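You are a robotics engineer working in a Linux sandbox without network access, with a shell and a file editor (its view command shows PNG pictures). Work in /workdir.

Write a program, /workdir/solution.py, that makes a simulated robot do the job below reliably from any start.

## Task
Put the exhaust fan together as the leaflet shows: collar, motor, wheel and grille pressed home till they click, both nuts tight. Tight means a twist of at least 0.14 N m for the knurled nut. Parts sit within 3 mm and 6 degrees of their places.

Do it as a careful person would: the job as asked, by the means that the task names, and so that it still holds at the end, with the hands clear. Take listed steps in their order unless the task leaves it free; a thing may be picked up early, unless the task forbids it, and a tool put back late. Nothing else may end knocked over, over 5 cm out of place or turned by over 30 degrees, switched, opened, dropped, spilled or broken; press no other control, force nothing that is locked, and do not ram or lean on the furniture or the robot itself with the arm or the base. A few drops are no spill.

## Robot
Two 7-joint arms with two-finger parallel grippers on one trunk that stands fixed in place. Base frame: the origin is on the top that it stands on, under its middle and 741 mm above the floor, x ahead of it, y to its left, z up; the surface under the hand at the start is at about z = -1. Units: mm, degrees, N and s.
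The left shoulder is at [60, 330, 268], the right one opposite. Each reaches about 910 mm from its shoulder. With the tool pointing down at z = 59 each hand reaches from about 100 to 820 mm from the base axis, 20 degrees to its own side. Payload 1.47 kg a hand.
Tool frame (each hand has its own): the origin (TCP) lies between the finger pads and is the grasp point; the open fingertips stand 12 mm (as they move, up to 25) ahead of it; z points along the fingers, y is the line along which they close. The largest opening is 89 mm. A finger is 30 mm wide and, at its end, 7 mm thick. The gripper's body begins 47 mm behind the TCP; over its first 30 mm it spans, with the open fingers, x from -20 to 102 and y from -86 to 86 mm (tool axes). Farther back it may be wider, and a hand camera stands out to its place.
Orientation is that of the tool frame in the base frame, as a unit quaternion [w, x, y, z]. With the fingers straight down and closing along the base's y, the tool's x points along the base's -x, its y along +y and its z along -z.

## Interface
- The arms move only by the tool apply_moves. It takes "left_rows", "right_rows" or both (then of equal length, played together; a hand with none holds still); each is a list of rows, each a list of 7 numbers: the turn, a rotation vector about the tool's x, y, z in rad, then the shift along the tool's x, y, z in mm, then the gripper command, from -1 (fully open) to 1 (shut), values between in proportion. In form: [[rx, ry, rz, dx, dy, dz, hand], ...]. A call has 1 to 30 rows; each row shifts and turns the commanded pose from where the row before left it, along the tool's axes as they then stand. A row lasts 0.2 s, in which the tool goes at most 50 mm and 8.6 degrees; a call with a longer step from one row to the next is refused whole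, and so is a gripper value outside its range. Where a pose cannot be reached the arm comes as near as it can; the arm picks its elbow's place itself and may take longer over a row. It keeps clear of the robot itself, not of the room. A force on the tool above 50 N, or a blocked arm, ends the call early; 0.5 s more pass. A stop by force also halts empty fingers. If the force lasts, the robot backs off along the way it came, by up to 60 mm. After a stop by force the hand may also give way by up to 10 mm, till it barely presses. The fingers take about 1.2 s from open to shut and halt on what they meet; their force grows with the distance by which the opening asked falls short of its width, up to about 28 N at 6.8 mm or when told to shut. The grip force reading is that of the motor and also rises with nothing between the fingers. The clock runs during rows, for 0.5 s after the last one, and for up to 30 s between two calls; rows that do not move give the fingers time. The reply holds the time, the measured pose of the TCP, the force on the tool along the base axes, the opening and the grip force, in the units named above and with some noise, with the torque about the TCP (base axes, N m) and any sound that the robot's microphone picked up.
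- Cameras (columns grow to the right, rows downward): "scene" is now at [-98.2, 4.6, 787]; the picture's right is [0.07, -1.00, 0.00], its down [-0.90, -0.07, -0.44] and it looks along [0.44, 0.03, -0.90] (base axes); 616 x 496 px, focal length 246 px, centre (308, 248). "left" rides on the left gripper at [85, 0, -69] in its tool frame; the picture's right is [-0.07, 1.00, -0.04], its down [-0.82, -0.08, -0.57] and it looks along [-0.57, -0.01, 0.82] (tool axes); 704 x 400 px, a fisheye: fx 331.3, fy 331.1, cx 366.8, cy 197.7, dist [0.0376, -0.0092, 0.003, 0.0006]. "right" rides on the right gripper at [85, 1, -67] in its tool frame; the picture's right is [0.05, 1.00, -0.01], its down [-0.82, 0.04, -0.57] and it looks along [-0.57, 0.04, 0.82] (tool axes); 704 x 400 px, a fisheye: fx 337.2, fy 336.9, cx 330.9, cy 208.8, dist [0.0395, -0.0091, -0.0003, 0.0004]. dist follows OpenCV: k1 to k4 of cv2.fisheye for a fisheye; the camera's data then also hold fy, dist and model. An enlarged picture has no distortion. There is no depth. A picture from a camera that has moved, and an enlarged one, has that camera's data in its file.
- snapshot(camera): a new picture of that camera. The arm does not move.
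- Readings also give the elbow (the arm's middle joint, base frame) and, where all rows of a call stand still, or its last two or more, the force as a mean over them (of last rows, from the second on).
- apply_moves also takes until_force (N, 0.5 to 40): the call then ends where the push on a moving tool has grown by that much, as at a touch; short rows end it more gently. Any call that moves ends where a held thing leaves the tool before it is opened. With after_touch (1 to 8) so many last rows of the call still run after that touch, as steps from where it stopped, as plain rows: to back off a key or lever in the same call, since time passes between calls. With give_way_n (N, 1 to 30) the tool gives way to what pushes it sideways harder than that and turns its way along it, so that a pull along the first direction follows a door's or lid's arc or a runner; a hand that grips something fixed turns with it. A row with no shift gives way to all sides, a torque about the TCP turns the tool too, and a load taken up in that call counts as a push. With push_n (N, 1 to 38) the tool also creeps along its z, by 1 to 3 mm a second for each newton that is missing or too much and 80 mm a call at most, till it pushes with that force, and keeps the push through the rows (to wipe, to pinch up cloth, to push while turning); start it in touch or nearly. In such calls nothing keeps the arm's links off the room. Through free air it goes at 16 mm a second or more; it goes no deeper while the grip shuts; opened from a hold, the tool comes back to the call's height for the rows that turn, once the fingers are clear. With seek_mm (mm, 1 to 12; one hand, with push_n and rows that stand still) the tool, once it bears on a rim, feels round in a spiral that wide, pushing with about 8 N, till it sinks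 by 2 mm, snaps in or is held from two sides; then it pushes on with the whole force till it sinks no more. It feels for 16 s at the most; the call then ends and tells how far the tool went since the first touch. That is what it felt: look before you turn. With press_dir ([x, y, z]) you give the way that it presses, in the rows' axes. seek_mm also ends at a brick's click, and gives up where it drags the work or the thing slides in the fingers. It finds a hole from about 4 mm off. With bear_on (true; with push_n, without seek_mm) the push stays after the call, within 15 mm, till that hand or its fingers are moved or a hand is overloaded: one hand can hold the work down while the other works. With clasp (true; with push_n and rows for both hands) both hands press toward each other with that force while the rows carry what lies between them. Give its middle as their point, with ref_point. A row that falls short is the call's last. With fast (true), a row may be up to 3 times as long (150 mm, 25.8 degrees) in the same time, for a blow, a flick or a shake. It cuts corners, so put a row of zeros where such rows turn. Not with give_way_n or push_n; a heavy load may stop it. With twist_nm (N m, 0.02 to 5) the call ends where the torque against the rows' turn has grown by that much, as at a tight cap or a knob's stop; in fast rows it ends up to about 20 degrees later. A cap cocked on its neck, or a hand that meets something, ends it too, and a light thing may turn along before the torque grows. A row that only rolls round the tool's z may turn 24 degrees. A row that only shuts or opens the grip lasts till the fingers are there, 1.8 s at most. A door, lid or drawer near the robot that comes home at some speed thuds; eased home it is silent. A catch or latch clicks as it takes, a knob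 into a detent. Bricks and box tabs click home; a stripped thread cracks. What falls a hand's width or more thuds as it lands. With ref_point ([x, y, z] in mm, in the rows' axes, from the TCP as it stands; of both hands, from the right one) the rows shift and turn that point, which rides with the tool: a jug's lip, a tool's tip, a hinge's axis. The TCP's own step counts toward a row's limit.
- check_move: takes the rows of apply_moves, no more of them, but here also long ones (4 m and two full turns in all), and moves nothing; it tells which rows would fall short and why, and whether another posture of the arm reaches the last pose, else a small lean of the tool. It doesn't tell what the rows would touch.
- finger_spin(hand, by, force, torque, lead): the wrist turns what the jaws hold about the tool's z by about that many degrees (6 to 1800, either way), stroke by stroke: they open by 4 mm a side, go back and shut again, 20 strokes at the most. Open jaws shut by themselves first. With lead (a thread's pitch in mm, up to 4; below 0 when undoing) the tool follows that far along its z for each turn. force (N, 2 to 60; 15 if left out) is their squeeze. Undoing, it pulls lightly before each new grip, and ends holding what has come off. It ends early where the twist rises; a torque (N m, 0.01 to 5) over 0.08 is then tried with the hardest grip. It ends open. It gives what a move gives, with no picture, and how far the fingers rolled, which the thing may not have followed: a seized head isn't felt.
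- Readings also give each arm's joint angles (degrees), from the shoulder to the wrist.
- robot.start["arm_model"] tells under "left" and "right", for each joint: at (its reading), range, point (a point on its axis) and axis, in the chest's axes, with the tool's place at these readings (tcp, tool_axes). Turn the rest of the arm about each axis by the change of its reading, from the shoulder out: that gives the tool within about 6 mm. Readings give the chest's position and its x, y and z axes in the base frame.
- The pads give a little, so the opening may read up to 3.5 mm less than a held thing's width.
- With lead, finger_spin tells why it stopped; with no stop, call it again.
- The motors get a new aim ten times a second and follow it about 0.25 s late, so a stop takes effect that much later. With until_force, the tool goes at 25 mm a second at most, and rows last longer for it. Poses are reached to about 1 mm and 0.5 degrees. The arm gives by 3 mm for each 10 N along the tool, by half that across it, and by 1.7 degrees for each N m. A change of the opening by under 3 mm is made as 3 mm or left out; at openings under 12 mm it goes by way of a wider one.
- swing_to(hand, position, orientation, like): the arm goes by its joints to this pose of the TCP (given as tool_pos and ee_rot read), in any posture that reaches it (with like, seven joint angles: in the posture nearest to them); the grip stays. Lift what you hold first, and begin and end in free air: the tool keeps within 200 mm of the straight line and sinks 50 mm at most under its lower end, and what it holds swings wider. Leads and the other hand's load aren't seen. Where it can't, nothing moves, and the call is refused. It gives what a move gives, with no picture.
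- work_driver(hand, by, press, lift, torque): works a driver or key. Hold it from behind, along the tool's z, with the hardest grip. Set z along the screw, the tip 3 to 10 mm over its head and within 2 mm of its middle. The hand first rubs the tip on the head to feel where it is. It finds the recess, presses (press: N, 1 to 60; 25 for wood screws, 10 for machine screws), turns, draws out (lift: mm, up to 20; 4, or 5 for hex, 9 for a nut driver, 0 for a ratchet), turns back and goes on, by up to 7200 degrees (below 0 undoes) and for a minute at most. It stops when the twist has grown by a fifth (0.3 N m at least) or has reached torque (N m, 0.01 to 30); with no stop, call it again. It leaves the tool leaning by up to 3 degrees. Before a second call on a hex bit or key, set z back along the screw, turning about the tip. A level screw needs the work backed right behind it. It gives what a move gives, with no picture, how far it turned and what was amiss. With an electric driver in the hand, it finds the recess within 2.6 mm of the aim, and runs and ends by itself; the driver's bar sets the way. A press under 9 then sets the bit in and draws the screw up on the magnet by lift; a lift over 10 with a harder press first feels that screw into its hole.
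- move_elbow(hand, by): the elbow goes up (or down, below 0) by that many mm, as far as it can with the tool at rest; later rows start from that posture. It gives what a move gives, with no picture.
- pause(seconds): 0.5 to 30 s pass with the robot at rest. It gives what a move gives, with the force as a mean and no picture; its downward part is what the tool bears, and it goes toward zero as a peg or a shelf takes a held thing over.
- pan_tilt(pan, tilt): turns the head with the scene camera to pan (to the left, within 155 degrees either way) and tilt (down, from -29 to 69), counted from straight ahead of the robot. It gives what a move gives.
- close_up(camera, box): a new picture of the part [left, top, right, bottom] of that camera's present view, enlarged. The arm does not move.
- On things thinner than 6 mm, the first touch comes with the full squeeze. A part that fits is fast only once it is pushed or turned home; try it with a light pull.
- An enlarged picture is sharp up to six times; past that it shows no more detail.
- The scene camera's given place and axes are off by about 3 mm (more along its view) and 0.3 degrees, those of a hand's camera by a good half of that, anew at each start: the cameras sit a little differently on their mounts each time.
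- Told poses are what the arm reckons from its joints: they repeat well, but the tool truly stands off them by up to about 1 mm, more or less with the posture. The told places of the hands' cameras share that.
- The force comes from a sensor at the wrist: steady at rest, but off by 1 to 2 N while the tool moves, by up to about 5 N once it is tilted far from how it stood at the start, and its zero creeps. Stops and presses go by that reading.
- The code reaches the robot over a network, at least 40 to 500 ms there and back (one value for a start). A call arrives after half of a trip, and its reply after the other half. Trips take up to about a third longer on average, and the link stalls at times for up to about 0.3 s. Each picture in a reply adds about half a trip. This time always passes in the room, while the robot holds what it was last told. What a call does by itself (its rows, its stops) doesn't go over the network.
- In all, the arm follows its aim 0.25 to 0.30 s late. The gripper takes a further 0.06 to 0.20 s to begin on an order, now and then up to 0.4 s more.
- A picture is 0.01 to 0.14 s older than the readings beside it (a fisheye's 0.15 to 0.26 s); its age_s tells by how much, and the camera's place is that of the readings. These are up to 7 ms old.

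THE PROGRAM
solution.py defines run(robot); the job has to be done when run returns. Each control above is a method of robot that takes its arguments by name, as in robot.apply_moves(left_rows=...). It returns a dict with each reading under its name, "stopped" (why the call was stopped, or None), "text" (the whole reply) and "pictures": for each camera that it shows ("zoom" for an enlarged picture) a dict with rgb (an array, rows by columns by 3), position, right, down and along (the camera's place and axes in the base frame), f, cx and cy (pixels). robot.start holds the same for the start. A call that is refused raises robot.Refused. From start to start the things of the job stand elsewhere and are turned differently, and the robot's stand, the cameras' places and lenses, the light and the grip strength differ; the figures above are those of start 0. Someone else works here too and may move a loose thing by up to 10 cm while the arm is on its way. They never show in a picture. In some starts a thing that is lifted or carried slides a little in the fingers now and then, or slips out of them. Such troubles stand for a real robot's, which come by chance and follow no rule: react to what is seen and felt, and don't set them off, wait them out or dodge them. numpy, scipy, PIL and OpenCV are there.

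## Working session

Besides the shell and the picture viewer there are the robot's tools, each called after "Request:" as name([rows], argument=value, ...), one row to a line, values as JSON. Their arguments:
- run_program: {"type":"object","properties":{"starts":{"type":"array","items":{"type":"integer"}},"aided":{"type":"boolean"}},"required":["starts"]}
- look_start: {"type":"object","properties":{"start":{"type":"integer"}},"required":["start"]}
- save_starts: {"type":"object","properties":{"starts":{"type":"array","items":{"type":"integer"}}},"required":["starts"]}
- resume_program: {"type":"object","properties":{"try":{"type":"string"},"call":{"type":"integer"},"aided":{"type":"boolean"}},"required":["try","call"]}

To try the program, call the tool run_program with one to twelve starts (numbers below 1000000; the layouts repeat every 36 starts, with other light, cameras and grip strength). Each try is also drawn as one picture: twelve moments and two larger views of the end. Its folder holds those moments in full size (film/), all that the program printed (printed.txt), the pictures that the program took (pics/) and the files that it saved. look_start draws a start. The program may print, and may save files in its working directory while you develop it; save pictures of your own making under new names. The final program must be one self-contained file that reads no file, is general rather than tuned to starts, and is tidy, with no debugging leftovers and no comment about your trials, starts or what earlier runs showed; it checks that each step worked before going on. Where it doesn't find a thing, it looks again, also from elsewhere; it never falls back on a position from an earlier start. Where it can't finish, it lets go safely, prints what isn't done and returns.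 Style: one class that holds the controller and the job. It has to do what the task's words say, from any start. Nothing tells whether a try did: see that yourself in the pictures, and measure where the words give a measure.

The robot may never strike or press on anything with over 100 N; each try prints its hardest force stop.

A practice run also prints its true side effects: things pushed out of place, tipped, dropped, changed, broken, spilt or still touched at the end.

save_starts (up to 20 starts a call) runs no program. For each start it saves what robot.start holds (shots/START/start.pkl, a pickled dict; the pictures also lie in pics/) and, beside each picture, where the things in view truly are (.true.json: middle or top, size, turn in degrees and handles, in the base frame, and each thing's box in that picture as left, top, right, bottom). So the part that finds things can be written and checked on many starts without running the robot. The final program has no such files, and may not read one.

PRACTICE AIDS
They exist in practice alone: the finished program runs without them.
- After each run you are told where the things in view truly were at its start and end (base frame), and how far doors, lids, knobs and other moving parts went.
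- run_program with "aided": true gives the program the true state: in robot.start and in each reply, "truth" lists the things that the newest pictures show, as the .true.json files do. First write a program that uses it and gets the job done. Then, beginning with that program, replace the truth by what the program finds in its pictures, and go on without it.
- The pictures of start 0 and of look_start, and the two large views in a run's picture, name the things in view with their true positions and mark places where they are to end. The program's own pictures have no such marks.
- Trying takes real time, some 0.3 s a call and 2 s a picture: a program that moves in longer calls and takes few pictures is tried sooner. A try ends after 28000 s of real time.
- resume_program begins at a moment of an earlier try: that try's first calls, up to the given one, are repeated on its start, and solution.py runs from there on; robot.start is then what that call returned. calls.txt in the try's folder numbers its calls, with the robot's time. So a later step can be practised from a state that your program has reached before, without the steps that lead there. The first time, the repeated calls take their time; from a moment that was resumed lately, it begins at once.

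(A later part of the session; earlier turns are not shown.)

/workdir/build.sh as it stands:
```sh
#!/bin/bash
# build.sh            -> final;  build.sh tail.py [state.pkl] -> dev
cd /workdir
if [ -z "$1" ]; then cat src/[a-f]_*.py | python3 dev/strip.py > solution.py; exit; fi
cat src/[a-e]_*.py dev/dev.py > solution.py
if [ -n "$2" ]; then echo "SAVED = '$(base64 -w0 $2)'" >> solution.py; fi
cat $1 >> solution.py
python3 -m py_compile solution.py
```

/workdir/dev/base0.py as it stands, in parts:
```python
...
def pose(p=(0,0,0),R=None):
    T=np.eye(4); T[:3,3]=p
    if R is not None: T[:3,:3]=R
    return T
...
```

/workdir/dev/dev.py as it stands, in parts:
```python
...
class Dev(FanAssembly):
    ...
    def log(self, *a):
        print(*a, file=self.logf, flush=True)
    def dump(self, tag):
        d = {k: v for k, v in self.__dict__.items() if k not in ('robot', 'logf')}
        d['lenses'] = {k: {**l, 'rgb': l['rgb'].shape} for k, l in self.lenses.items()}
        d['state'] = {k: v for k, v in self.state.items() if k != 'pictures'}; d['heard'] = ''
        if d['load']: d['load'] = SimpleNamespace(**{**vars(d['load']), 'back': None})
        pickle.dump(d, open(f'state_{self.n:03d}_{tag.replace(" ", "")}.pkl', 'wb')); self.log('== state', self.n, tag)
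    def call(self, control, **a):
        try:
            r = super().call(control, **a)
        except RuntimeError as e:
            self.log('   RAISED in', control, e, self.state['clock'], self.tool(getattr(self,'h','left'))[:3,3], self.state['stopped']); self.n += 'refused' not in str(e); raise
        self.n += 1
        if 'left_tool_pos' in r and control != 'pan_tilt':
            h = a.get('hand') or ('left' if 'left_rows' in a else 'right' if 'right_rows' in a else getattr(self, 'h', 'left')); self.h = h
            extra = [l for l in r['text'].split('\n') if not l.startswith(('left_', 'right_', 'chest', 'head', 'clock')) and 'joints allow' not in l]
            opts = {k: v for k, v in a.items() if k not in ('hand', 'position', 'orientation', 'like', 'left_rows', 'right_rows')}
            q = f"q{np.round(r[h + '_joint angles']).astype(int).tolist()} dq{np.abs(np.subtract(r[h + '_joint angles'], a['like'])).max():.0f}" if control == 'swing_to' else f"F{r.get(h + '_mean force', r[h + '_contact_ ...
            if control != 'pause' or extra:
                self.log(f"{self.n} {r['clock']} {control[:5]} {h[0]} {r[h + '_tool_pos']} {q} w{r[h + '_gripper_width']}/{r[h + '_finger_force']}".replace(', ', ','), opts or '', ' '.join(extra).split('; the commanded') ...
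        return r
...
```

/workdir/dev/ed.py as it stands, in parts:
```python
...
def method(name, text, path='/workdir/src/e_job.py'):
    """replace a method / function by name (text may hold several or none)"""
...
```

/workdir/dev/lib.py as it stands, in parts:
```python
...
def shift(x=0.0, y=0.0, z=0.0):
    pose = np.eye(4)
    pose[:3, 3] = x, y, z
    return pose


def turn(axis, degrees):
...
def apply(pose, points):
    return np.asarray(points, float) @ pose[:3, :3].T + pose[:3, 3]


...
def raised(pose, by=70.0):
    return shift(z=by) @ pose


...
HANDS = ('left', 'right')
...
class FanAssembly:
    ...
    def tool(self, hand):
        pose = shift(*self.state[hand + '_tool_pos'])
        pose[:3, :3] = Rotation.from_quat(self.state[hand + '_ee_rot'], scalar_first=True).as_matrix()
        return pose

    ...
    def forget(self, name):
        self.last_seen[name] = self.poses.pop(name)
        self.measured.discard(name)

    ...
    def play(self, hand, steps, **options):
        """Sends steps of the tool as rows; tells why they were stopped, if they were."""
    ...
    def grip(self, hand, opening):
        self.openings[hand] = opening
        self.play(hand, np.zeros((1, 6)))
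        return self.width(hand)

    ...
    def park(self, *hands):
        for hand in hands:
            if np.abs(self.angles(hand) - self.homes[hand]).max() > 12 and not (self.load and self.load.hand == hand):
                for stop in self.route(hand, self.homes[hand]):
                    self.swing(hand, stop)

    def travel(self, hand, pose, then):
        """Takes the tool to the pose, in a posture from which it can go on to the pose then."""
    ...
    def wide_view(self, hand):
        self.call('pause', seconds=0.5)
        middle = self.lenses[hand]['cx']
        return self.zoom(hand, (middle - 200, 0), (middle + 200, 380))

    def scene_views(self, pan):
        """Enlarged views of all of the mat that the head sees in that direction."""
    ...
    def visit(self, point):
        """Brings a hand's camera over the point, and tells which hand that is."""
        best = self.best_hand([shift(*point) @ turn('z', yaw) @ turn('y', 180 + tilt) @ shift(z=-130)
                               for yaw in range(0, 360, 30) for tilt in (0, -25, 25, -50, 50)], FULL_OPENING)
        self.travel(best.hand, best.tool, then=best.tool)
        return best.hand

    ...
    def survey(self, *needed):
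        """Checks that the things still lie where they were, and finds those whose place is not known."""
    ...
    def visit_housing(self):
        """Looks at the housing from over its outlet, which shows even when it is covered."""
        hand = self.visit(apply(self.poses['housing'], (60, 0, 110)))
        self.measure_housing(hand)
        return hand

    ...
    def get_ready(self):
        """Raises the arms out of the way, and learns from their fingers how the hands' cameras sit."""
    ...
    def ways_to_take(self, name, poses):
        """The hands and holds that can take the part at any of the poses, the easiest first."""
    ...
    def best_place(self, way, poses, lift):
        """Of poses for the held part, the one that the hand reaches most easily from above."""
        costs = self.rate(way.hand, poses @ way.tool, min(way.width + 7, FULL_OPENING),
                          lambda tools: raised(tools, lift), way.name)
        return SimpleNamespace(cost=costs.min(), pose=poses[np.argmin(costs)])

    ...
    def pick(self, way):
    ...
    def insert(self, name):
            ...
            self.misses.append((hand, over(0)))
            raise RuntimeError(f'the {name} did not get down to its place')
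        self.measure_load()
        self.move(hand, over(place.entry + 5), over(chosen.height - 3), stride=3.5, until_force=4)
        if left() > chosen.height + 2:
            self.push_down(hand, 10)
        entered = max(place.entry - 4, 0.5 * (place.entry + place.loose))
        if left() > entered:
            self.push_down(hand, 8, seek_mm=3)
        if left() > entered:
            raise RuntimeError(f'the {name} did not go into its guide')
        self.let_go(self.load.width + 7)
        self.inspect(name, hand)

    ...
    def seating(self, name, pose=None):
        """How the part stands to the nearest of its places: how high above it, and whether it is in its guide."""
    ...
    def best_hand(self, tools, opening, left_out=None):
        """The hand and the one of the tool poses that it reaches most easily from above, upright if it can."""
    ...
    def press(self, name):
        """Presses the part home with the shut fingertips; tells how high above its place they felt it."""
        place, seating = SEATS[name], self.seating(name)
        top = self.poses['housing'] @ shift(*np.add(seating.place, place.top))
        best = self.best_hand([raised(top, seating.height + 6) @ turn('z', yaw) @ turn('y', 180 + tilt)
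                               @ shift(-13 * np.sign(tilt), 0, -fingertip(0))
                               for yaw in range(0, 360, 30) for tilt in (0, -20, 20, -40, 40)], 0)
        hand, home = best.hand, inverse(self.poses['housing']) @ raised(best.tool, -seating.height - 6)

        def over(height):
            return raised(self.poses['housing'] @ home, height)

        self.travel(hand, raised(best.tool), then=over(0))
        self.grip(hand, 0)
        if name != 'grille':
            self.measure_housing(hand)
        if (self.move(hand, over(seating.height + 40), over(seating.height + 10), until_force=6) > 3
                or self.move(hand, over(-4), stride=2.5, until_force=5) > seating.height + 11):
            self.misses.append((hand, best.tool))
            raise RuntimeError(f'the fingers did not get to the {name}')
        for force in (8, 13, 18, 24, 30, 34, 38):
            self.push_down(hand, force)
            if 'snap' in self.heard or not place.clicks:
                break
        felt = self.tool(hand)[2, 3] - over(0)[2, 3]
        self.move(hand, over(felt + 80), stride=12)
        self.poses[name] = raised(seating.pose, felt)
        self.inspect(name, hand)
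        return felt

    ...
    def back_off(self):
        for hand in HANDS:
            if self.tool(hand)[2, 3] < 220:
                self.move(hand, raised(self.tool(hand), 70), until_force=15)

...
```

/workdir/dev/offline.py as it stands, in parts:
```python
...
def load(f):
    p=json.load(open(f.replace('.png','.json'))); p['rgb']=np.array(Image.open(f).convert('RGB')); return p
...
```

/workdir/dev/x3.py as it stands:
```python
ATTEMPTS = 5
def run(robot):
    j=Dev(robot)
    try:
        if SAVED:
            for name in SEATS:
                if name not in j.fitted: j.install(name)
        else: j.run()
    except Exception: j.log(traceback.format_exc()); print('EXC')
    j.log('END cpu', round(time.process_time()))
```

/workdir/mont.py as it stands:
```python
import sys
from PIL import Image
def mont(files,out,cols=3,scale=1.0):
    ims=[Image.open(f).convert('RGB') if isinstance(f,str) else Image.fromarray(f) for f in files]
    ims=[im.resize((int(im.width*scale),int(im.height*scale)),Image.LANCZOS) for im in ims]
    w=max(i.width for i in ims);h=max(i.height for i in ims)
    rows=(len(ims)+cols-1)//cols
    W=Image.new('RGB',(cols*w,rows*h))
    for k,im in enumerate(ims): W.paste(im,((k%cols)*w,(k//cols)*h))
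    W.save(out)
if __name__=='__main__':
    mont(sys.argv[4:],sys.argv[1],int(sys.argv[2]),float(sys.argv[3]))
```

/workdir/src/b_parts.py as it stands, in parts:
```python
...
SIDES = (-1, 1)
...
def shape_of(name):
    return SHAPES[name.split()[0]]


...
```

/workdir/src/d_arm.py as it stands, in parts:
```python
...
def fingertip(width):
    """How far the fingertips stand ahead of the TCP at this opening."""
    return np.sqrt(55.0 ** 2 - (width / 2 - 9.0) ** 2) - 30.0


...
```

```bash
cd /workdir && python3 - <<'E'
from dev.ed import *
sub(J,'''        best = self.best_hand([raised(top, seating.height + 6) @ turn('z', yaw) @ turn('y', 180 + tilt)
                               @ shift(-13 * np.sign(tilt), 0, -fingertip(0))
                               for yaw in range(0, 360, 30) for tilt in (0, -20, 20, -40, 40)], 0)
''','''        tips = [turn('y', 180 + pitch) @ turn('x', roll) @ shift(12 * np.sign(pitch), -3 * np.sign(roll), -fingertip(0))
                for pitch in (0, -12, 12, -25, 25, -40, 40) for roll in (0, -12, 12)]
        best = self.best_hand([raised(top, seating.height + 6) @ turn('z', yaw) @ tip
                               for yaw in range(0, 360, 30) for tip in tips], 0)
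''')
E
python3 - <<'E'
from dev.offline import *
for pitch,roll in ((25,0),(-25,0),(0,12),(0,-12)):
    t=turn('y', 180 + pitch) @ turn('x', roll) @ shift(12 * np.sign(pitch), -3 * np.sign(roll), -fingertip(0))
    print(pitch,roll,apply(t,[(15*a,7*b,fingertip(0)) for a in SIDES for b in SIDES])[:,2])
E
export OMP_NUM_THREADS=1; python3 -m dev.t_plan 3; ./build.sh dev/x3.py
```

```text
25 0 [-1.27 -1.27 11.41 11.41]
-25 0 [11.41 11.41 -1.27 -1.27]
0 12 [ 2.08 -0.83  2.08 -0.83]
0 -12 [-0.83  2.08 -0.83  2.08]
3 co:l78/30(5)>l8/15(2) fl:r8/15(5) mo:r8/15(1) wh:l24/0(2) pl:r13/0(1) nu:l23/0(3) nu:r23/0(3) gr:l36/0(1) 27s
```

Request:
run_program(starts=[3,5,9])

```text
start 3: the program ran to its end; ended at 859 s after 373 calls; force stops 0; side effects: none; picture: runs/025_start3/film.png
truly, at the start (base frame, mm): fan housing middle [174.0, 97.0, 46.0], turned 80.0 degrees; damper flap middle [255.0, -284.0, 44.0], turned -72.0 degrees; inlet plate middle [527.0, -207.0, 4.0], turned 128.0 degrees; duct collar middle [55.0, 473.0, 26.0], turned 68.0 degrees; fan motor middle [311.0, 338.0, 20.0], turned -50.0 degrees; blower wheel middle [171.0, -142.0, 15.0], turned 170.0 degrees; knurled nut middle [348.0, 57.0, 1.0], turned 5.0 degrees; knurled nut middle [399.0, 190.0, 1.0], turned 48.0 degrees; fan grille middle [288.0, 566.0, 20.0], turned 75.0 degrees; leaflet middle [609.0, 242.0, 125.0], turned -87.0 degrees
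truly, at the end (base frame, mm): fan housing middle [175.0, 101.0, 46.0], turned 80.0 degrees; damper flap middle [195.0, 212.0, 51.0], turned -100.0 degrees; inlet plate middle [174.0, 96.0, 99.0], turned 80.0 degrees; duct collar middle [197.0, 224.0, 45.0], turned 80.0 degrees; fan motor middle [174.0, 97.0, 24.0], turned -60.0 degrees; blower wheel middle [174.0, 97.0, 53.0], turned 70.0 degrees; knurled nut middle [160.0, 19.0, 98.0], turned -78.0 degrees; knurled nut middle [188.0, 174.0, 98.0], turned 26.0 degrees; fan grille middle [174.0, 97.0, 109.0], turned -10.0 degrees
The fan is assembled.

start 5: the program ran to its end; ended at 417 s after 103 calls; force stops 0; side effects: none; picture: runs/025_start5/film.png
truly, at the start (base frame, mm): fan housing middle [364.0, 34.0, 52.0], turned 178.0 degrees; damper flap middle [235.0, -312.0, 51.0], turned -88.0 degrees; inlet plate middle [427.0, -253.0, 10.0], turned -90.0 degrees; duct collar middle [320.0, 482.0, 33.0], turned 72.0 degrees; fan motor middle [241.0, 225.0, 27.0], turned -109.0 degrees; blower wheel middle [204.0, -105.0, 22.0], turned 126.0 degrees; knurled nut middle [145.0, -246.0, 7.0], turned 14.0 degrees; knurled nut middle [159.0, 17.0, 7.0], turned 24.0 degrees; fan grille middle [458.0, 253.0, 27.0], turned -108.0 degrees; leaflet middle [652.0, -15.0, 132.0], turned -93.0 degrees; slotted block middle [235.0, -313.0, 17.0], turned -88.0 degrees
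truly, at the end (base frame, mm): fan housing middle [364.0, 34.0, 52.0], turned 178.0 degrees; damper flap middle [235.0, -312.0, 51.0], turned -88.0 degrees; inlet plate middle [427.0, -253.0, 10.0], turned -90.0 degrees; duct collar middle [558.0, 209.0, 70.0], turned 162.0 degrees; fan motor middle [241.0, 225.0, 27.0], turned -109.0 degrees; blower wheel middle [204.0, -105.0, 22.0], turned 126.0 degrees; knurled nut middle [145.0, -246.0, 7.0], turned 14.0 degrees; knurled nut middle [159.0, 17.0, 7.0], turned 24.0 degrees; fan grille middle [458.0, 253.0, 27.0], turned -108.0 degrees; leaflet middle [652.0, -15.0, 132.0], turned -93.0 degrees
Trying again, as the collar slipped out of the fingers.
Trying again, as the collar is no longer where it was.
Trying again, as the collar is no longer where it was.
Trying again, as the collar is no longer where it was.
Trying again, as the collar is no longer where it was.
Stopped, as the collar could not be fitted. Not done: collar, flap, motor, wheel, plate, nut 1, nut 2, grille.

start 9: the program ran to its end; ended at 1232 s after 490 calls; force stops 0; side effects: none; picture: runs/025_start9/film.png
truly, at the start (base frame, mm): fan housing middle [373.0, -155.0, 46.0], turned 97.0 degrees; damper flap middle [193.0, -461.0, 44.0], turned -100.0 degrees; inlet plate middle [445.0, -374.0, 4.0], turned -76.0 degrees; duct collar middle [256.0, 228.0, 26.0], turned 21.0 degrees; fan motor middle [178.0, 86.0, 20.0], turned -125.0 degrees; blower wheel middle [170.0, -191.0, 15.0], turned 58.0 degrees; knurled nut middle [257.0, -372.0, 1.0], turned -161.0 degrees; knurled nut middle [111.0, 43.0, 1.0], turned -85.0 degrees; fan grille middle [534.0, 211.0, 20.0], turned 80.0 degrees; leaflet middle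 [643.0, -141.0, 125.0], turned -87.0 degrees; slotted block middle [192.0, -462.0, 10.0], turned -100.0 degrees
truly, at the end (base frame, mm): fan housing middle [374.0, -156.0, 46.0], turned 97.0 degrees; damper flap middle [360.0, -43.0, 52.0], turned 97.0 degrees; inlet plate middle [375.0, -160.0, 99.0], turned -83.0 degrees; duct collar middle [359.0, -31.0, 46.0], turned 97.0 degrees; fan motor middle [375.0, -160.0, 25.0], turned -54.0 degrees; blower wheel middle [375.0, -160.0, 54.0], turned 6.0 degrees; knurled nut middle [384.0, -239.0, 98.0], turned -108.0 degrees; fan grille middle [375.0, -160.0, 110.0], turned 97.0 degrees
Trying again, as the collar slipped out of the fingers.
Trying again, as the motor has not clicked.
Trying again, as the motor has not clicked.
Trying again, as the motor has not clicked.
Trying again, as the wheel slipped out of the fingers.
The fan is assembled.
```

```bash
cd /workdir; ./lg 025_start5 | awk '/collar_2/{exit} {print}' | grep -v "search [^c]" | grep -v "search collar 0.[0-3]" | tail -n +4; echo; ./lg 025_start9 | awk '/motor_0/{p=1} /wheel_0/{exit} p' | grep -v "search\|measure housing\|push_n': [12][38]"; python3 mont.py v/a.png 2 0.9 $(ls runs/025_start5/o*collar.jpg | tail -1) $(ls runs/025_start5/film/* | tail -1)
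```

```text
 search collar 0.69/0.64 [314.36 436.49 -5. ] d
 measure housing 0.78/0.90 [369.67 33.9 -0.5 ] d [ 1.27 -4.24 4.49 -0.01 0.08 0.14] o001_housing.jpg
 PLAN collar left 77.8 (33, np.int64(0)) 4.1 True
 measure collar 0.79/1.00 [304.69 435.28 -0.57] d [-0.07 -8.83 -4.11 -0.55 0.03 -0.01] o002_collar.jpg
 load collar 0.41/0.98 [501.05 533.3 52.49] d [-4.13 0.15 3.1 0. 2.25 -0.32] o003_collar.jpg
35 99.1 apply l [520.9,499.4,59.1] F[0.4,0.1,0.1] w78.0/27.1 uf3 TOUCH
 PLAN collar left 7.6 (19, np.int64(0)) 0.5 False
 measure collar 0.79/1.00 [492.76 548.68 -0.54] d [-21.78 0.75 -0.03 0.02 -0.02 0.26] o004_collar.jpg
 RAISED in swing_to the collar slipped out of the fingers 124.0 [482.1 236.6 263.1] stopped (left hand): the held thing left the tool; the commanded p
 TROUBLE the collar slipped out of the fingers
 cpu 58
== state 48 collar_1
 search collar 0.45/0.41 [306.05 565.71 67.49] d
 search collar 0.58/0.09 [ 237.79 -347.42 44.65] d
 search collar 0.48/1.00 [412.81 194.85 37.5 ] d
 search collar 0.43/1.00 [387.17 244.21 37.5 ] d
 search collar 0.54/1.00 [378.14 239.95 105.5 ] d
 search collar 0.57/1.00 [403.16 191.81 105.5 ] d
 search collar 0.40/1.00 [430.27 301.87 105.05] d
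 search collar 0.42/1.00 [307.75 261.14 105.09] d
 search collar 0.61/1.00 [400.68 189.97 110.13] d
 search collar 0.63/1.00 [378.18 243.77 99.84] d
 search collar 0.46/1.00 [412.46 194.51 42.37] d
 search collar 0.40/0.84 [401.49 254.45 31.49] d
 search collar 0.45/0.09 [-30.94 -46.24 44.65] d
 search collar 0.42/0.26 [-74.51 -24.79 44.65] d
 search collar 0.49/0.94 [489.55 257.29 37.5 ] d
 search collar 0.45/0.93 [467.29 308.16 37.49] d
 search collar 0.66/0.95 [413.64 292.82 105.49] d
 search collar 0.41/1.00 [431.58 216.37 105.05] d
 search collar 0.40/0.96 [416.31 273.72 82.65] d
 search collar 0.43/0.97 [484.4 234.39 82.65] d
 search collar 0.61/1.00 [413.78 294.21 121.4 ] d
 search collar 0.51/1.00 [489.65 257.43 45.62] d
 search collar 0.46/0.95 [451.72 299.72 35. ] d
 search collar 0.48/0.91 [486.53 236.26 76.42] d
 PLAN collar left 77.8 (49, np.int64(0)) 7.4 True
 measure collar 0.26/0.90 [416.23 293.97 93.88] d [11.61 1.89 2.11 7.46 -7.8 2.67] o005_collar.jpg
 TROUBLE the collar is no longer where it was
 cpu 151

== state 112 motor_0
 PLAN motor left 8 (8, np.int64(0)) 0.7 False
 measure motor 0.83/1.00 [177.19 85.3 -7.74] d [-0.78 0.95 0.03 0. 0. 0.31] o018_motor.jpg
 load motor 0.92/0.78 [ 373.49 -160.41 112.42] d [-1.62 -0.81 -3.24 -0.69 1.13 -0. ] o019_motor.jpg
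 load motor 0.86/0.78 [ 374.27 -160.86 13.04] d [ 0.63 0.64 -6.63 0.55 -0.87 -0. ] o021_motor.jpg
138 326.8 apply l [373.2,-155.4,74.7] F[-0.2,-0.9,-2.2] w7.8/27.8 uf4 TOUCH
 left [-0.46 -0.4 4.71 -0.05 0.06 0.11]
139 328.9 apply l [373.5,-156.1,74.7] F[-1.39,0.67,5.1] w7.8/27.8 {'push_n': 10}
 left [-1.02 -1.1 4.72 -0.18 0.08 -0.04]
 measure motor 0.86/1.00 [ 373.16 -159.65 -1.05] d [ 1.22 1.34 -1.64 0.79 -0.2 0.02] o023_motor.jpg
151 350.9 apply l [374.1,-161.0,77.7] F[-0.6,0.5,0.6] w0.0/22.6 uf5 TOUCH
152 353.0 apply l [374.4,-162.0,77.7] F[-1.96,2.55,7.11] w0.0/22.2 {'push_n': 8}
155 359.6 apply l [375.4,-163.4,77.7] F[-6.27,8.74,23.31] w0.0/22.3 {'push_n': 24}
156 361.7 apply l [375.4,-163.5,77.7] F[-8.24,11.77,29.31] w0.0/21.8 {'push_n': 30}
157 363.8 apply l [375.5,-163.6,77.7] F[-9.63,14.0,33.73] w0.0/21.6 {'push_n': 34}
158 365.9 apply l [375.6,-163.8,77.5] F[-9.84,15.06,37.4] w0.0/22.5 {'push_n': 38}
 measure motor 0.82/0.94 [ 373.65 -160.02 -1.31] d [-0.09 -0.43 1.68 0.09 -0.55 -0.03] o026_motor.jpg
 REL motor 1.2 [ 0.19 0.03 3.25 0.07 -0.53 0. ]
 TROUBLE the motor has not clicked
 cpu 114
== state 164 motor_1
 measure motor 0.87/0.95 [ 373.94 -159.56 -0.7 ] d [ 0.54 -0.09 0.6 0.24 0.87 0.13] o028_motor.jpg
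183 404.3 apply r [374.4,-159.2,78.3] F[-0.3,-0.4,0.8] w0.0/22.2 uf5 TOUCH
184 406.4 apply r [374.8,-159.1,78.2] F[-2.27,-1.62,7.61] w0.0/21.8 {'push_n': 8}
187 412.7 apply r [376.3,-158.2,77.9] F[-7.26,-3.2,23.46] w0.0/22.0 {'push_n': 24}
188 414.8 apply r [376.3,-158.4,77.8] F[-9.89,-4.33,29.53] w0.0/22.2 {'push_n': 30}
189 417.0 apply r [376.3,-158.1,77.8] F[-11.7,-5.82,34.01] w0.0/22.3 {'push_n': 34}
190 419.1 apply r [376.3,-158.1,77.8] F[-13.22,-6.51,37.52] w0.0/21.9 {'push_n': 38}
 measure motor 0.81/0.94 [ 374.02 -159.49 -2.09] d [-0.08 0.05 0.21 0.78 0.1 -0.02] o031_motor.jpg
 REL motor 1.3 [-0.06 0.29 1.78 0.73 0.15 -0. ]
 TROUBLE the motor has not clicked
 cpu 118
== state 196 motor_2
 measure motor 0.80/0.94 [ 373.67 -159.16 -2.03] d [ 0.17 0.45 0.06 0.05 0.05 -0.01] o033_motor.jpg
214 455.7 apply r [374.5,-159.5,78.0] F[-0.3,-0.5,1.1] w0.0/21.9 uf5 TOUCH
215 457.8 apply r [375.3,-159.5,78.2] F[-2.68,-1.29,7.89] w0.0/21.9 {'push_n': 8}
218 464.1 apply r [376.2,-158.6,77.7] F[-6.97,-2.53,23.84] w0.0/21.8 {'push_n': 24}
219 466.3 apply r [376.3,-158.6,77.7] F[-9.41,-3.39,29.43] w0.0/22.5 {'push_n': 30}
220 468.4 apply r [376.3,-158.5,77.7] F[-11.33,-5.02,34.2] w0.0/21.5 {'push_n': 34}
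221 470.6 apply r [376.3,-158.6,77.6] F[-12.93,-5.2,37.76] w0.0/21.5 {'push_n': 38}
 measure motor 0.84/0.94 [ 374.19 -159.37 -1.58] d [-0.09 -0.24 0.94 0.5 -0.53 0.02] o036_motor.jpg
 REL motor 1.2 [ 0.2 0.18 2.25 0.47 -0.52 0. ]
 TROUBLE the motor has not clicked
 cpu 122
== state 227 motor_3
 measure motor 0.83/0.95 [ 373.8 -158.99 -1.74] d [ 0.19 0.51 -0.17 -0.06 -0.12 -0.02] o038_motor.jpg
245 507.8 apply r [375.4,-159.7,78.2] F[0.1,-0.5,0.6] w0.0/22.3 uf5 TOUCH
246 509.9 apply r [375.8,-159.7,78.1] F[-1.81,-1.01,7.37] w0.0/21.6 {'push_n': 8}
249 516.2 apply r [377.2,-158.6,77.9] F[-5.91,-2.88,23.27] w0.0/21.9 {'push_n': 24}
250 518.4 apply r [377.2,-158.7,77.8] F[-8.7,-4.33,30.16] w0.0/21.8 {'push_n': 30}
251 520.5 apply r [375.7,-159.7,76.8] F[-12.27,-6.56,33.7] w0.0/22.0 {'push_n': 34} heard: snap
 measure motor 0.85/0.93 [ 374.4 -159.17 -3.02] d [ 0.34 -0.46 0.26 0.57 -0.06 0.02] o041_motor.jpg
 REL motor 0.3 [ 0.02 0.21 0.96 0.55 -0.05 0. ]
```

View /workdir/v/a.png

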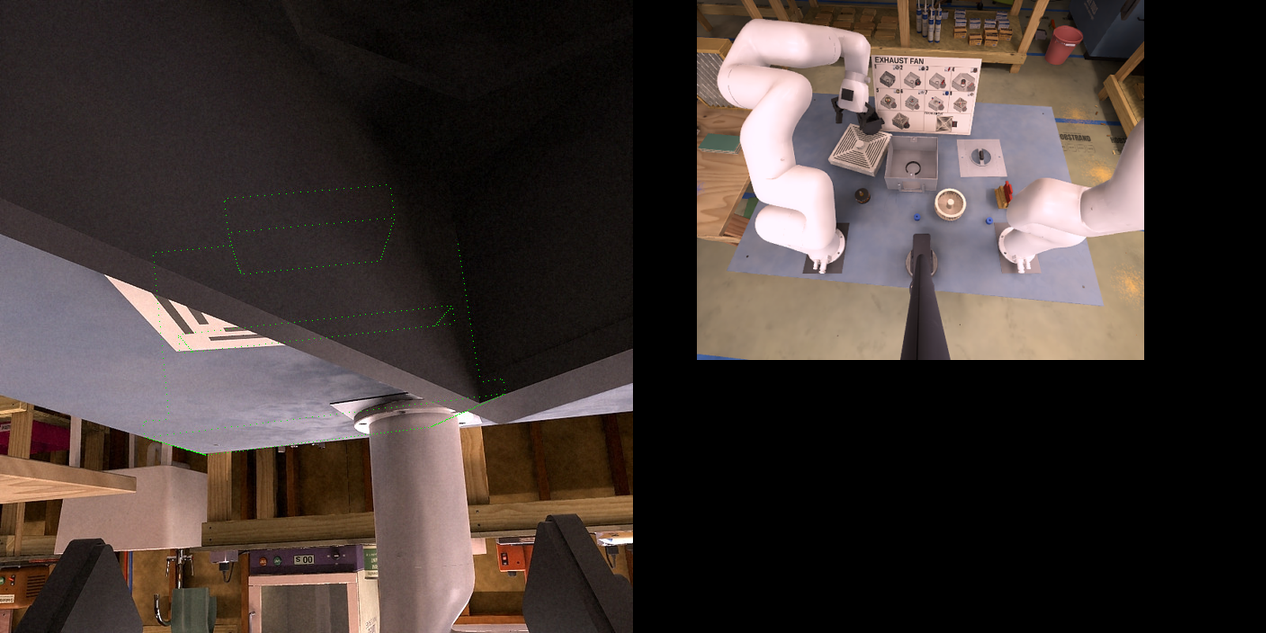

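```bash
cd /workdir && grep -B4 "RAISED" runs/025_start9/log.txt | cut -c1-110; cat > dev/x6.py <<'E'
class X(Dev):
    def push_down(self, hand, force, **o):
        super().push_down(hand, force, give_way_n=2, **o)
def run(robot):
    j=X(robot)
    try:
        j.press('motor')
    except Exception: print(traceback.format_exc())
E
./build.sh dev/x6.py runs/025_start9/state_164_motor_1.pkl
```

```text
29 100.0 apply r [263.0,231.4,25.5] F[-0.1,-0.3,0.3] T[0.06,-0.02,-0.03] w88.8/0.0 {'until_force': 6} 
30 102.1 apply r [263.1,231.4,25.6] F[-0.13,-0.42,0.52] T[0.11,-0.06,-0.03] w78.1/27.0  
31 104.6 apply r [263.0,231.6,96.0] F[-0.2,-0.2,-0.8] T[0.04,-0.05,-0.02] w78.1/27.0  
32 108.1 swing r [255.4,226.9,119.8] q[53,46,4,74,37,85,-44] dq2 w78.1/27.1  
   RAISED in swing_to the collar slipped out of the fingers 110.6 [271.4 221.4 141.8] stopped (right hand): th
--
266 544.0 apply l [173.2,-190.0,111.0] F[0.08,0.24,0.25] T[-0.05,0.0,0.01] w38.1/0.1  
   measure wheel 0.81/1.00 [ 170.74 -189.9    -8.25] d [-0.64  2.87 -1.    0.09  0.06 -0.88] o042_wheel.jpg
269 550.5 apply l [171.7,-187.8,40.8] F[0.2,0.3,0.2] T[-0.05,0.02,0.0] w38.1/0.0 {'until_force': 6} 
270 552.1 apply l [171.8,-187.6,40.5] F[0.07,0.41,0.25] T[-0.07,0.01,0.0] w23.3/28.2  
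   RAISED in apply_moves the wheel slipped out of the fingers 554.0 [ 171.4 -188.1   95.5] stopped in row 6 (l
```

Request:
resume_program(try="025_start9", call=164)

```text
start 9: the program ran to its end; ended at 405 s after 16 calls; force stops 0; side effects: none; picture: runs/026_start9/film.png
truly, at the start (base frame, mm): fan housing middle [373.0, -155.0, 46.0], turned 97.0 degrees; damper flap middle [193.0, -461.0, 44.0], turned -100.0 degrees; inlet plate middle [445.0, -374.0, 4.0], turned -76.0 degrees; duct collar middle [256.0, 228.0, 26.0], turned 21.0 degrees; fan motor middle [178.0, 86.0, 20.0], turned -125.0 degrees; blower wheel middle [170.0, -191.0, 15.0], turned 58.0 degrees; knurled nut middle [257.0, -372.0, 1.0], turned -161.0 degrees; knurled nut middle [111.0, 43.0, 1.0], turned -85.0 degrees; fan grille middle [534.0, 211.0, 20.0], turned 80.0 degrees; leaflet middle [643.0, -141.0, 125.0], turned -87.0 degrees; slotted block middle [192.0, -462.0, 10.0], turned -100.0 degrees
truly, at the end (base frame, mm): fan housing middle [373.0, -156.0, 46.0], turned 97.0 degrees; damper flap middle [360.0, -43.0, 52.0], turned 97.0 degrees; inlet plate middle [445.0, -374.0, 4.0], turned -76.0 degrees; duct collar middle [359.0, -31.0, 46.0], turned 97.0 degrees; fan motor middle [374.0, -160.0, 25.0], turned -54.0 degrees; blower wheel middle [170.0, -191.0, 15.0], turned 58.0 degrees; knurled nut middle [257.0, -372.0, 1.0], turned -161.0 degrees; knurled nut middle [111.0, 43.0, 1.0], turned -85.0 degrees; fan grille middle [534.0, 211.0, 20.0], turned 80.0 degrees; leaflet middle [643.0, -141.0, 125.0], turned -87.0 degrees; slotted block middle [192.0, -462.0, 10.0], turned -100.0 degrees
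```

```bash
cd /workdir && ./lg 026_start9
```

```text
 measure housing 0.79/0.65 [ 373.52 -160.19 -7.39] d [ 0.01 0.08 0.46 -0. -0.02 0.03] o027_housing.jpg
171 389.7 apply l [373.8,-161.3,77.8] F[-0.2,0.3,0.2] w0.0/22.2 uf5 TOUCH
172 391.8 apply l [373.9,-161.2,77.6] F[-1.35,2.12,6.95] w0.0/21.4 {'push_n': 8, 'give_way_n': 2}
173 393.8 apply l [373.9,-161.3,77.5] F[-1.66,2.45,12.07] w0.0/21.9 {'push_n': 13, 'give_way_n': 2}
174 395.9 apply l [373.9,-161.3,77.4] F[-1.35,2.26,17.02] w0.0/22.4 {'push_n': 18, 'give_way_n': 2}
175 397.9 apply l [373.3,-160.7,76.6] F[-1.8,2.79,22.01] w0.0/21.9 {'push_n': 24, 'give_way_n': 2} heard: snap
 measure housing 0.77/0.60 [ 373.52 -160.14 -7.7 ] d [ 0.05 -0.01 -0.31 0. 0.01 -0.03] o028_housing.jpg
 measure motor 0.79/0.94 [ 373.43 -159.79 -3.05] d [ 0.31 0.31 1.07 0.57 -0.72 -0. ] o029_motor.jpg
```

```bash
cd /workdir && python3 - <<'E'
from dev.ed import *
method('push_down','''
    def push_down(self, hand, force, seek=False):
        """Pushes straight down, either giving way sideways or feeling around for the opening."""
        self.play(hand, np.zeros((6, 6)), push_n=force, press_dir=(-self.tool(hand)[2, :3]).tolist(),
                  **{'seek_mm': 3} if seek else {'give_way_n': 2})
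''')
sub(J,"self.push_down(hand, 8, seek_mm=3)","self.push_down(hand, 8, seek=True)")
E
cat > dev/x7.py <<'E'
def slim(v): return {k: getattr(v,k) for k in ('rgb','pose','f','centre','robot')}
def run(robot):
    global THINGS
    j=Dev(robot); rng=np.random.default_rng(int(abs(robot.start['pictures']['scene']['position'][0])*10))
    j.get_ready(); j.survey('housing'); j.visit_housing()
    order=['flap','nut 1','collar','motor','nut 2','wheel']; rng.shuffle(order)
    for name in order+['plate','grille'][::rng.choice([1,-1])][:1]:
        try:
            j.survey()
            if name not in j.poses: continue
            ways=j.ways_to_take(name,[j.poses[name]])
            try:
                j.pick(ways[0]); h=ways[0].hand
                for _ in range(20):
                    o=rng.choice([n for n in ('housing','housing','grille','plate','wheel','leaflet') if n in j.poses and n!=name])
                    a=rng.uniform(0,6.3); xy=j.poses[o][:2,3]+rng.uniform(.5,1.1)*(50 if o in('wheel','leaflet') else 100)*np.array([np.cos(a),np.sin(a)])
                    P=j.poses[name].copy(); P[:3,3]=0; low=apply(P,shape_of(name).skin); P=shift(*-low.mean(0)[:2],-low[:,2].min())@P
                    b=j.best_place(j.load,np.array([shift(*xy,125)@turn('z',y)@P for y in range(0,360,30)]),20)
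                    if np.isfinite(b.cost): break
                j.travel(h,b.pose@j.load.tool,then=b.pose@j.load.tool)
                j.load=None; j.grip(h,89); j.forget(name)
            except RuntimeError as e:
                print(name,e)
                if j.load: j.grip(j.load.hand,89); j.load=None; j.forget(name)
                if name in j.poses: continue
            j.back_off(); j.park(*HANDS)
            groups=[j.scene_views(0)]; truth=[robot.snapshot(camera='scene')['truth']]
            spot=apply(j.last_seen[name],shape_of(name).middle)
            for s in SIDES:
                h=j.visit((spot[0],spot[1]+80*s,190)); groups.append([j.wide_view(h)])
            truth.append(robot.snapshot(camera=h)['truth'])
            pickle.dump(dict(name=name,poses=j.poses,last_seen=j.last_seen,table=j.table,mat=j.mat,truth=truth,groups=[[slim(v) for v in g] for g in groups]),open(f'case_{name.replace(" ","")}.pkl','wb'))
            THINGS=tuple(n for n in THINGS if n!=name)
        except Exception as e: print(name,repr(e)); j.log(traceback.format_exc())
E
./build.sh dev/x7.py
```

```text
(no output)
```

Request:
run_program(starts=[0,4,6,8,10,11], aided=true)

```text
start 0: the program ran to its end; ended at 298 s after 214 calls; force stops 0; side effects: xf wheel is still touched; picture: runs/027_start0/film.png
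truly, at the start (base frame, mm): fan housing middle [374.0, 87.0, 52.0], turned -124.0 degrees; damper flap middle [246.0, -347.0, 51.0], turned -80.0 degrees; inlet plate middle [421.0, -155.0, 10.0], turned -79.0 degrees; duct collar middle [82.0, 196.0, 33.0], turned -52.0 degrees; fan motor middle [159.0, -36.0, 27.0], turned 144.0 degrees; blower wheel middle [249.0, -250.0, 22.0], turned -179.0 degrees; knurled nut middle [177.0, -92.0, 7.0], turned -119.0 degrees; knurled nut middle [398.0, -411.0, 7.0], turned 68.0 degrees; fan grille middle [454.0, 447.0, 27.0], turned -93.0 degrees; slotted block middle [246.0, -348.0, 17.0], turned -80.0 degrees; leaflet middle [673.0, 35.0, 132.0], turned -86.0 degrees
truly, at the end (base frame, mm): fan housing middle [379.0, 87.0, 52.0], turned -123.0 degrees; damper flap middle [518.0, 36.0, 3.0], turned 139.0 degrees; inlet plate middle [421.0, -155.0, 10.0], turned -79.0 degrees; duct collar middle [223.0, -95.0, 33.0], turned -167.0 degrees; fan motor middle [410.0, 33.0, 24.0], turned 81.0 degrees; blower wheel middle [453.0, -89.0, 33.0], turned -149.0 degrees; knurled nut middle [151.0, -91.0, 7.0], turned -121.0 degrees; knurled nut middle [394.0, -410.0, 10.0], turned 74.0 degrees; fan grille middle [454.0, 447.0, 27.0], turned -93.0 degrees; slotted block middle [245.0, -347.0, 17.0], turned -82.0 degrees; leaflet middle [673.0, 35.0, 132.0], turned -86.0 degrees
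nut 1 the fingers did not get to the nut 1
nut 2 the nut 2 slipped out of the fingers
plate the fingers did not get to the plate

start 4: the program ran to its end; ended at 426 s after 262 calls; force stops 0; side effects: xf nut1 on the floor; picture: runs/027_start4/film.png
truly, at the start (base frame, mm): fan housing middle [271.0, 55.0, 52.0], turned 6.0 degrees; damper flap middle [221.0, -374.0, 50.0], turned -84.0 degrees; inlet plate middle [466.0, -188.0, 10.0], turned 10.0 degrees; duct collar middle [66.0, 201.0, 32.0], turned 119.0 degrees; fan motor middle [494.0, 152.0, 26.0], turned 75.0 degrees; blower wheel middle [512.0, 15.0, 21.0], turned -109.0 degrees; knurled nut middle [255.0, -258.0, 7.0], turned 152.0 degrees; knurled nut middle [277.0, -96.0, 7.0], turned -126.0 degrees; fan grille middle [335.0, 322.0, 26.0], turned -90.0 degrees; leaflet middle [686.0, 57.0, 131.0], turned -85.0 degrees; slotted block middle [221.0, -375.0, 16.0], turned -84.0 degrees
truly, at the end (base frame, mm): fan housing middle [271.0, 55.0, 52.0], turned 6.0 degrees; damper flap middle [610.0, -153.0, 33.0], turned -169.0 degrees; inlet plate middle [277.0, 106.0, 111.0], turned 39.0 degrees; duct collar middle [527.0, 220.0, 32.0], turned -156.0 degrees; fan motor middle [317.0, 264.0, 64.0], turned 105.0 degrees; blower wheel middle [530.0, 39.0, 21.0], turned -63.0 degrees; knurled nut middle [563.0, 36.0, 53.0], turned -138.0 degrees; fan grille middle [336.0, 324.0, 26.0], turned -90.0 degrees

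start 6: the program ran to its end; ended at 124 s after 80 calls; force stops 0; side effects: none; picture: runs/027_start6/film.png
truly, at the start (base frame, mm): fan housing middle [275.0, -98.0, 54.0], turned -89.0 degrees; damper flap middle [213.0, -586.0, 52.0], turned -110.0 degrees; inlet plate middle [486.0, -493.0, 12.0], turned -109.0 degrees; duct collar middle [447.0, -190.0, 34.0], turned -11.0 degrees; fan motor middle [67.0, -117.0, 28.0], turned -40.0 degrees; blower wheel middle [-43.0, 170.0, 23.0], turned 11.0 degrees; knurled nut middle [44.0, -189.0, 9.0], turned 22.0 degrees; knurled nut middle [372.0, -333.0, 9.0], turned -177.0 degrees; fan grille middle [295.0, 183.0, 28.0], turned 92.0 degrees; slotted block middle [213.0, -587.0, 18.0], turned -110.0 degrees; leaflet middle [614.0, -133.0, 133.0], turned -81.0 degrees
truly, at the end (base frame, mm): fan housing middle [275.0, -98.0, 54.0], turned -89.0 degrees; damper flap middle [233.0, 271.0, 41.0], turned 159.0 degrees; inlet plate middle [486.0, -493.0, 12.0], turned -109.0 degrees; duct collar middle [447.0, -190.0, 34.0], turned -11.0 degrees; fan motor middle [67.0, -117.0, 28.0], turned -40.0 degrees; blower wheel middle [42.0, 164.0, 23.0], turned 10.0 degrees; knurled nut middle [44.0, -189.0, 9.0], turned 22.0 degrees; knurled nut middle [372.0, -333.0, 9.0], turned -177.0 degrees; fan grille middle [295.0, 183.0, 28.0], turned 92.0 degrees
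nut 1 there is no free way for the left arm
wheel the fingers did not get to the wheel
nut 2 RuntimeError('there is no free way for the left arm')
collar RuntimeError('there is no free way for the left arm')
motor RuntimeError('there is no free way for the left arm')
plate RuntimeError('there is no free way for the left arm')

start 8: the program ran to its end; ended at 354 s after 261 calls; force stops 0; side effects: none; picture: runs/027_start8/film.png
truly, at the start (base frame, mm): fan housing middle [346.0, 180.0, 44.0], turned -98.0 degrees; damper flap middle [163.0, -163.0, 42.0], turned -88.0 degrees; inlet plate middle [454.0, -140.0, 2.0], turned 64.0 degrees; duct collar middle [158.0, -25.0, 24.0], turned -147.0 degrees; fan motor middle [246.0, 341.0, 18.0], turned -76.0 degrees; blower wheel middle [164.0, 616.0, 13.0], turned -139.0 degrees; knurled nut middle [205.0, 127.0, -1.0], turned 95.0 degrees; knurled nut middle [157.0, 193.0, -1.0], turned -119.0 degrees; fan grille middle [430.0, 452.0, 18.0], turned 178.0 degrees; leaflet middle [668.0, 183.0, 123.0], turned -94.0 degrees
truly, at the end (base frame, mm): fan housing middle [346.0, 180.0, 44.0], turned -98.0 degrees; damper flap middle [456.0, -292.0, -5.0], turned -151.0 degrees; inlet plate middle [452.0, -140.0, 2.0], turned 63.0 degrees; duct collar middle [379.0, 176.0, 35.0], turned -177.0 degrees; fan motor middle [539.0, -294.0, 11.0], turned 41.0 degrees; blower wheel middle [252.0, 635.0, 13.0], turned -150.0 degrees; knurled nut middle [342.0, 115.0, 3.0], turned -10.0 degrees; knurled nut middle [343.0, 432.0, 37.0], turned -2.0 degrees; fan grille middle [430.0, 452.0, 18.0], turned 178.0 degrees; leaflet middle [668.0, 183.0, 123.0], turned -94.0 degrees; slotted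 block middle [163.0, -163.0, 8.0], turned -88.0 degrees
wheel the wheel slipped out of the fingers
plate there is no free way for the left arm

start 10: the program ran to its end; ended at 355 s after 264 calls; force stops 0; side effects: none; picture: runs/027_start10/film.png
truly, at the start (base frame, mm): fan housing middle [180.0, 54.0, 49.0], turned 91.0 degrees; damper flap middle [309.0, -299.0, 47.0], turned -119.0 degrees; inlet plate middle [489.0, -353.0, 7.0], turned 174.0 degrees; duct collar middle [94.0, -195.0, 29.0], turned 95.0 degrees; fan motor middle [420.0, 137.0, 23.0], turned -165.0 degrees; blower wheel middle [268.0, 304.0, 18.0], turned -81.0 degrees; knurled nut middle [319.0, -158.0, 4.0], turned 65.0 degrees; knurled nut middle [224.0, -179.0, 4.0], turned 58.0 degrees; fan grille middle [476.0, 306.0, 23.0], turned -2.0 degrees; slotted block middle [309.0, -300.0, 13.0], turned -119.0 degrees; leaflet middle [685.0, 2.0, 128.0], turned -96.0 degrees
truly, at the end (base frame, mm): 
plate the plate was not between the fingers

start 11: the program ran to its end; ended at 338 s after 265 calls; force stops 0; side effects: none; picture: runs/027_start11/film.png
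truly, at the start (base frame, mm): fan housing middle [263.0, 16.0, 49.0], turned 119.0 degrees; damper flap middle [268.0, -437.0, 47.0], turned -108.0 degrees; inlet plate middle [365.0, -249.0, 7.0], turned 80.0 degrees; duct collar middle [145.0, -196.0, 29.0], turned 65.0 degrees; fan motor middle [125.0, 220.0, 23.0], turned 138.0 degrees; blower wheel middle [215.0, 426.0, 18.0], turned 26.0 degrees; knurled nut middle [173.0, -304.0, 4.0], turned -17.0 degrees; knurled nut middle [410.0, -90.0, 4.0], turned 28.0 degrees; fan grille middle [503.0, 367.0, 23.0], turned 47.0 degrees; leaflet middle [653.0, -40.0, 128.0], turned -87.0 degrees
truly, at the end (base frame, mm): fan housing middle [262.0, 16.0, 49.0], turned 119.0 degrees; damper flap middle [290.0, 61.0, 26.0], turned 54.0 degrees; inlet plate middle [365.0, -249.0, 7.0], turned 80.0 degrees; duct collar middle [223.0, 143.0, 45.0], turned 119.0 degrees; fan motor middle [274.0, 9.0, 26.0], turned 54.0 degrees; blower wheel middle [295.0, -296.0, 23.0], turned 30.0 degrees; knurled nut middle [207.0, -35.0, 8.0], turned 175.0 degrees; knurled nut middle [502.0, 440.0, 42.0], turned 96.0 degrees; fan grille middle [507.0, 369.0, 23.0], turned 45.0 degrees; clean filter middle [617.0, 822.0, 195.0], turned -90.0 degrees; green wall tile middle [391.0, 791.0, 75.0], turned -92.0 degrees; green wall tile middle [391.0, 791.0, 67.0], turned -91.0 degrees; green wall tile middle [391.0, 791.0, 59.0], turned -91.0 degrees
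grille there is no free way for the left arm
```

```bash
cd /workdir; ls runs/027_*/case_* | wc -l; grep -v "search" runs/027_start6/log.txt | awk '/Traceback/{exit} {print}' | tail -22 | cut -c1-150; grep -n -A3 "measure nut 1\|measure plate" runs/027_start0/log.txt runs/027_start10/log.txt | grep -v search | cut -c14-170
```

```text
34
27 58.0 swing r [378.7,-445.9,559.9] q[-21,-9,1,68,0,120,0] dq1 w88.8/0.0  
40 69.1 swing r [211.4,-588.6,176.5] q[-59,-31,0,154,0,57,-40] dq0 w88.8/0.1  
41 71.2 apply r [211.4,-588.6,176.4] F[0.01,-0.18,0.03] T[0.03,0.0,0.01] w22.5/0.0  
   measure flap 0.81/0.86 [ 212.94 -586.39    8.34] d [ 2.57 -0.73  0.    0.    0.01 -0.19] o002_flap.jpg
44 76.6 apply r [213.1,-586.4,106.2] F[0.0,-0.2,0.3] T[0.02,0.0,0.0] w22.5/0.0 {'until_force': 6} 
45 78.2 apply r [213.1,-586.4,106.2] F[-0.09,-0.17,0.25] T[0.03,-0.02,0.0] w8.0/27.9  
46 80.5 apply r [213.0,-586.4,176.5] F[0.0,-0.1,-0.3] T[0.0,0.01,0.0] w8.0/28.2  
47 83.6 swing r [485.3,-274.7,225.1] q[6,-7,1,126,0,62,28] dq1 w8.0/27.8  
48 86.7 swing r [210.5,205.0,222.9] q[74,16,0,97,0,66,94] dq0 w8.0/27.7  
49 88.6 apply r [210.9,204.9,222.6] F[0.01,-0.19,0.03] T[0.03,0.01,0.01] w88.8/0.1  
50 90.5 swing r [493.4,-109.4,410.0] q[29,4,-2,82,0,94,47] dq2 w88.8/0.0  
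51 93.2 swing r [380.5,-445.8,559.6] q[-20,-8,0,68,0,120,0] dq0 w88.8/0.1  
58 97.3 swing l [353.9,240.9,461.4] q[16,-27,0,103,0,103,41] dq1 w88.8/0.1  
59 99.2 swing l [210.3,125.1,319.6] q[51,-45,2,139,1,86,82] dq3 w88.8/0.1  
62 102.5 swing l [210.4,285.8,320.3] q[15,-66,1,147,0,99,45] dq1 w88.8/0.0  
65 106.8 swing l [379.8,447.0,560.4] q[-20,-8,0,67,0,121,0] dq0 w88.8/0.1  
72 113.5 swing l [291.7,159.9,380.7] q[45,-26,0,115,-10,102,-17] dq1 w88.8/0.0  
73 115.7 swing l [82.4,166.6,167.7] q[109,-43,1,164,-18,84,-35] dq3 w88.8/0.0  
74 117.1 swing l [-47.7,166.2,117.5] q[129,-19,4,156,-8,73,-13] dq4 w88.8/0.1  
75 118.8 apply l [-47.8,165.4,118.0] F[-0.24,-0.1,0.54] T[0.0,0.01,0.0] w38.5/0.0  
   measure wheel 0.81/1.00 [-42.82 170.14   0.32] d [-0.04  1.69 -0.01  0.    0.01  0.03] o003_wheel.jpg
78 124.2 apply l [-46.9,167.7,53.6] F[-0.4,0.0,0.5] T[-0.03,-0.01,-0.02] w38.5/0.0 {'until_force': 6} stopped in row 5 (left hand): TOUCH
t0/log.txt:52:   measure nut 1 0.96/1.00 [151.39 -91.5   -0.76] d [-4.02  1.64  0.    0.    0.    0.  ] o003_nut1.jpg
t0/log.txt-53-70 113.7 apply l [152.6,-92.2,91.3] F[-0.4,-0.1,0.9] T[0.06,-0.02,0.0] w36.8/0.0 {'until_force': 6} stopped in row 1 (left hand): TOUCH
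t0/log.txt-54-71 116.4 swing l [473.4,103.7,330.9] q[42,-2,-12,102,-1,80,-13] dq17 w36.8/0.1  
t0/log.txt-55-72 119.4 swing l [379.8,446.3,559.7] q[-20,-9,0,68,0,120,0] dq0 w36.8/0.1  

t0/log.txt:111:   measure plate 0.63/0.96 [ 420.84 -154.66   -0.79] d [ 3.42  3.66 -0.    0.   -0.   -0.14] o008_plate.jpg
t0/log.txt-112-204 298.1 apply r [420.9,-154.6,85.6] F[-0.7,0.1,0.1] T[0.02,-0.08,0.01] w26.9/0.3 {'until_force': 6} stopped in row 2 (right hand): TOUCH

t10/log.txt:67:   measure nut 1 0.97/1.00 [ 318.85 -158.17   -3.97] d [-3.92  1.04  0.    0.    0.    0.  ] o004_nut1.jpg
t10/log.txt-68-101 150.1 apply l [318.9,-157.6,24.4] F[0.1,0.1,0.3] T[-0.03,0.0,0.0] w36.9/0.0 {'until_force': 6} 
t10/log.txt-69-102 151.6 apply l [318.9,-157.6,24.4] F[0.02,0.12,0.33] T[-0.02,0.01,0.0] w22.5/27.7  
t10/log.txt-70-103 153.9 apply l [318.5,-159.2,93.8] F[0.2,0.1,0.1] T[-0.02,0.04,-0.01] w22.5/27.7  

t10/log.txt:132:   measure plate 0.76/0.96 [ 488.59 -352.22   -3.99] d [ 6.02 -2.35 -0.03 -0.02 -0.06  0.16] o008_plate.jpg
t10/log.txt-133-234 337.4 apply r [488.1,-352.5,30.5] F[0.0,-0.5,0.3] T[0.08,0.0,0.01] w26.4/0.2 {'until_force': 6} 
t10/log.txt-134-235 338.9 apply r [488.3,-352.5,30.6] F[-0.05,-0.42,0.15] T[0.09,-0.01,0.0] w0.0/22.6  
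t10/log.txt-135-236 340.2 apply r [488.3,-352.5,30.5] F[-0.07,-0.42,0.16] T[0.06,0.0,0.0] w26.7/0.1  
```

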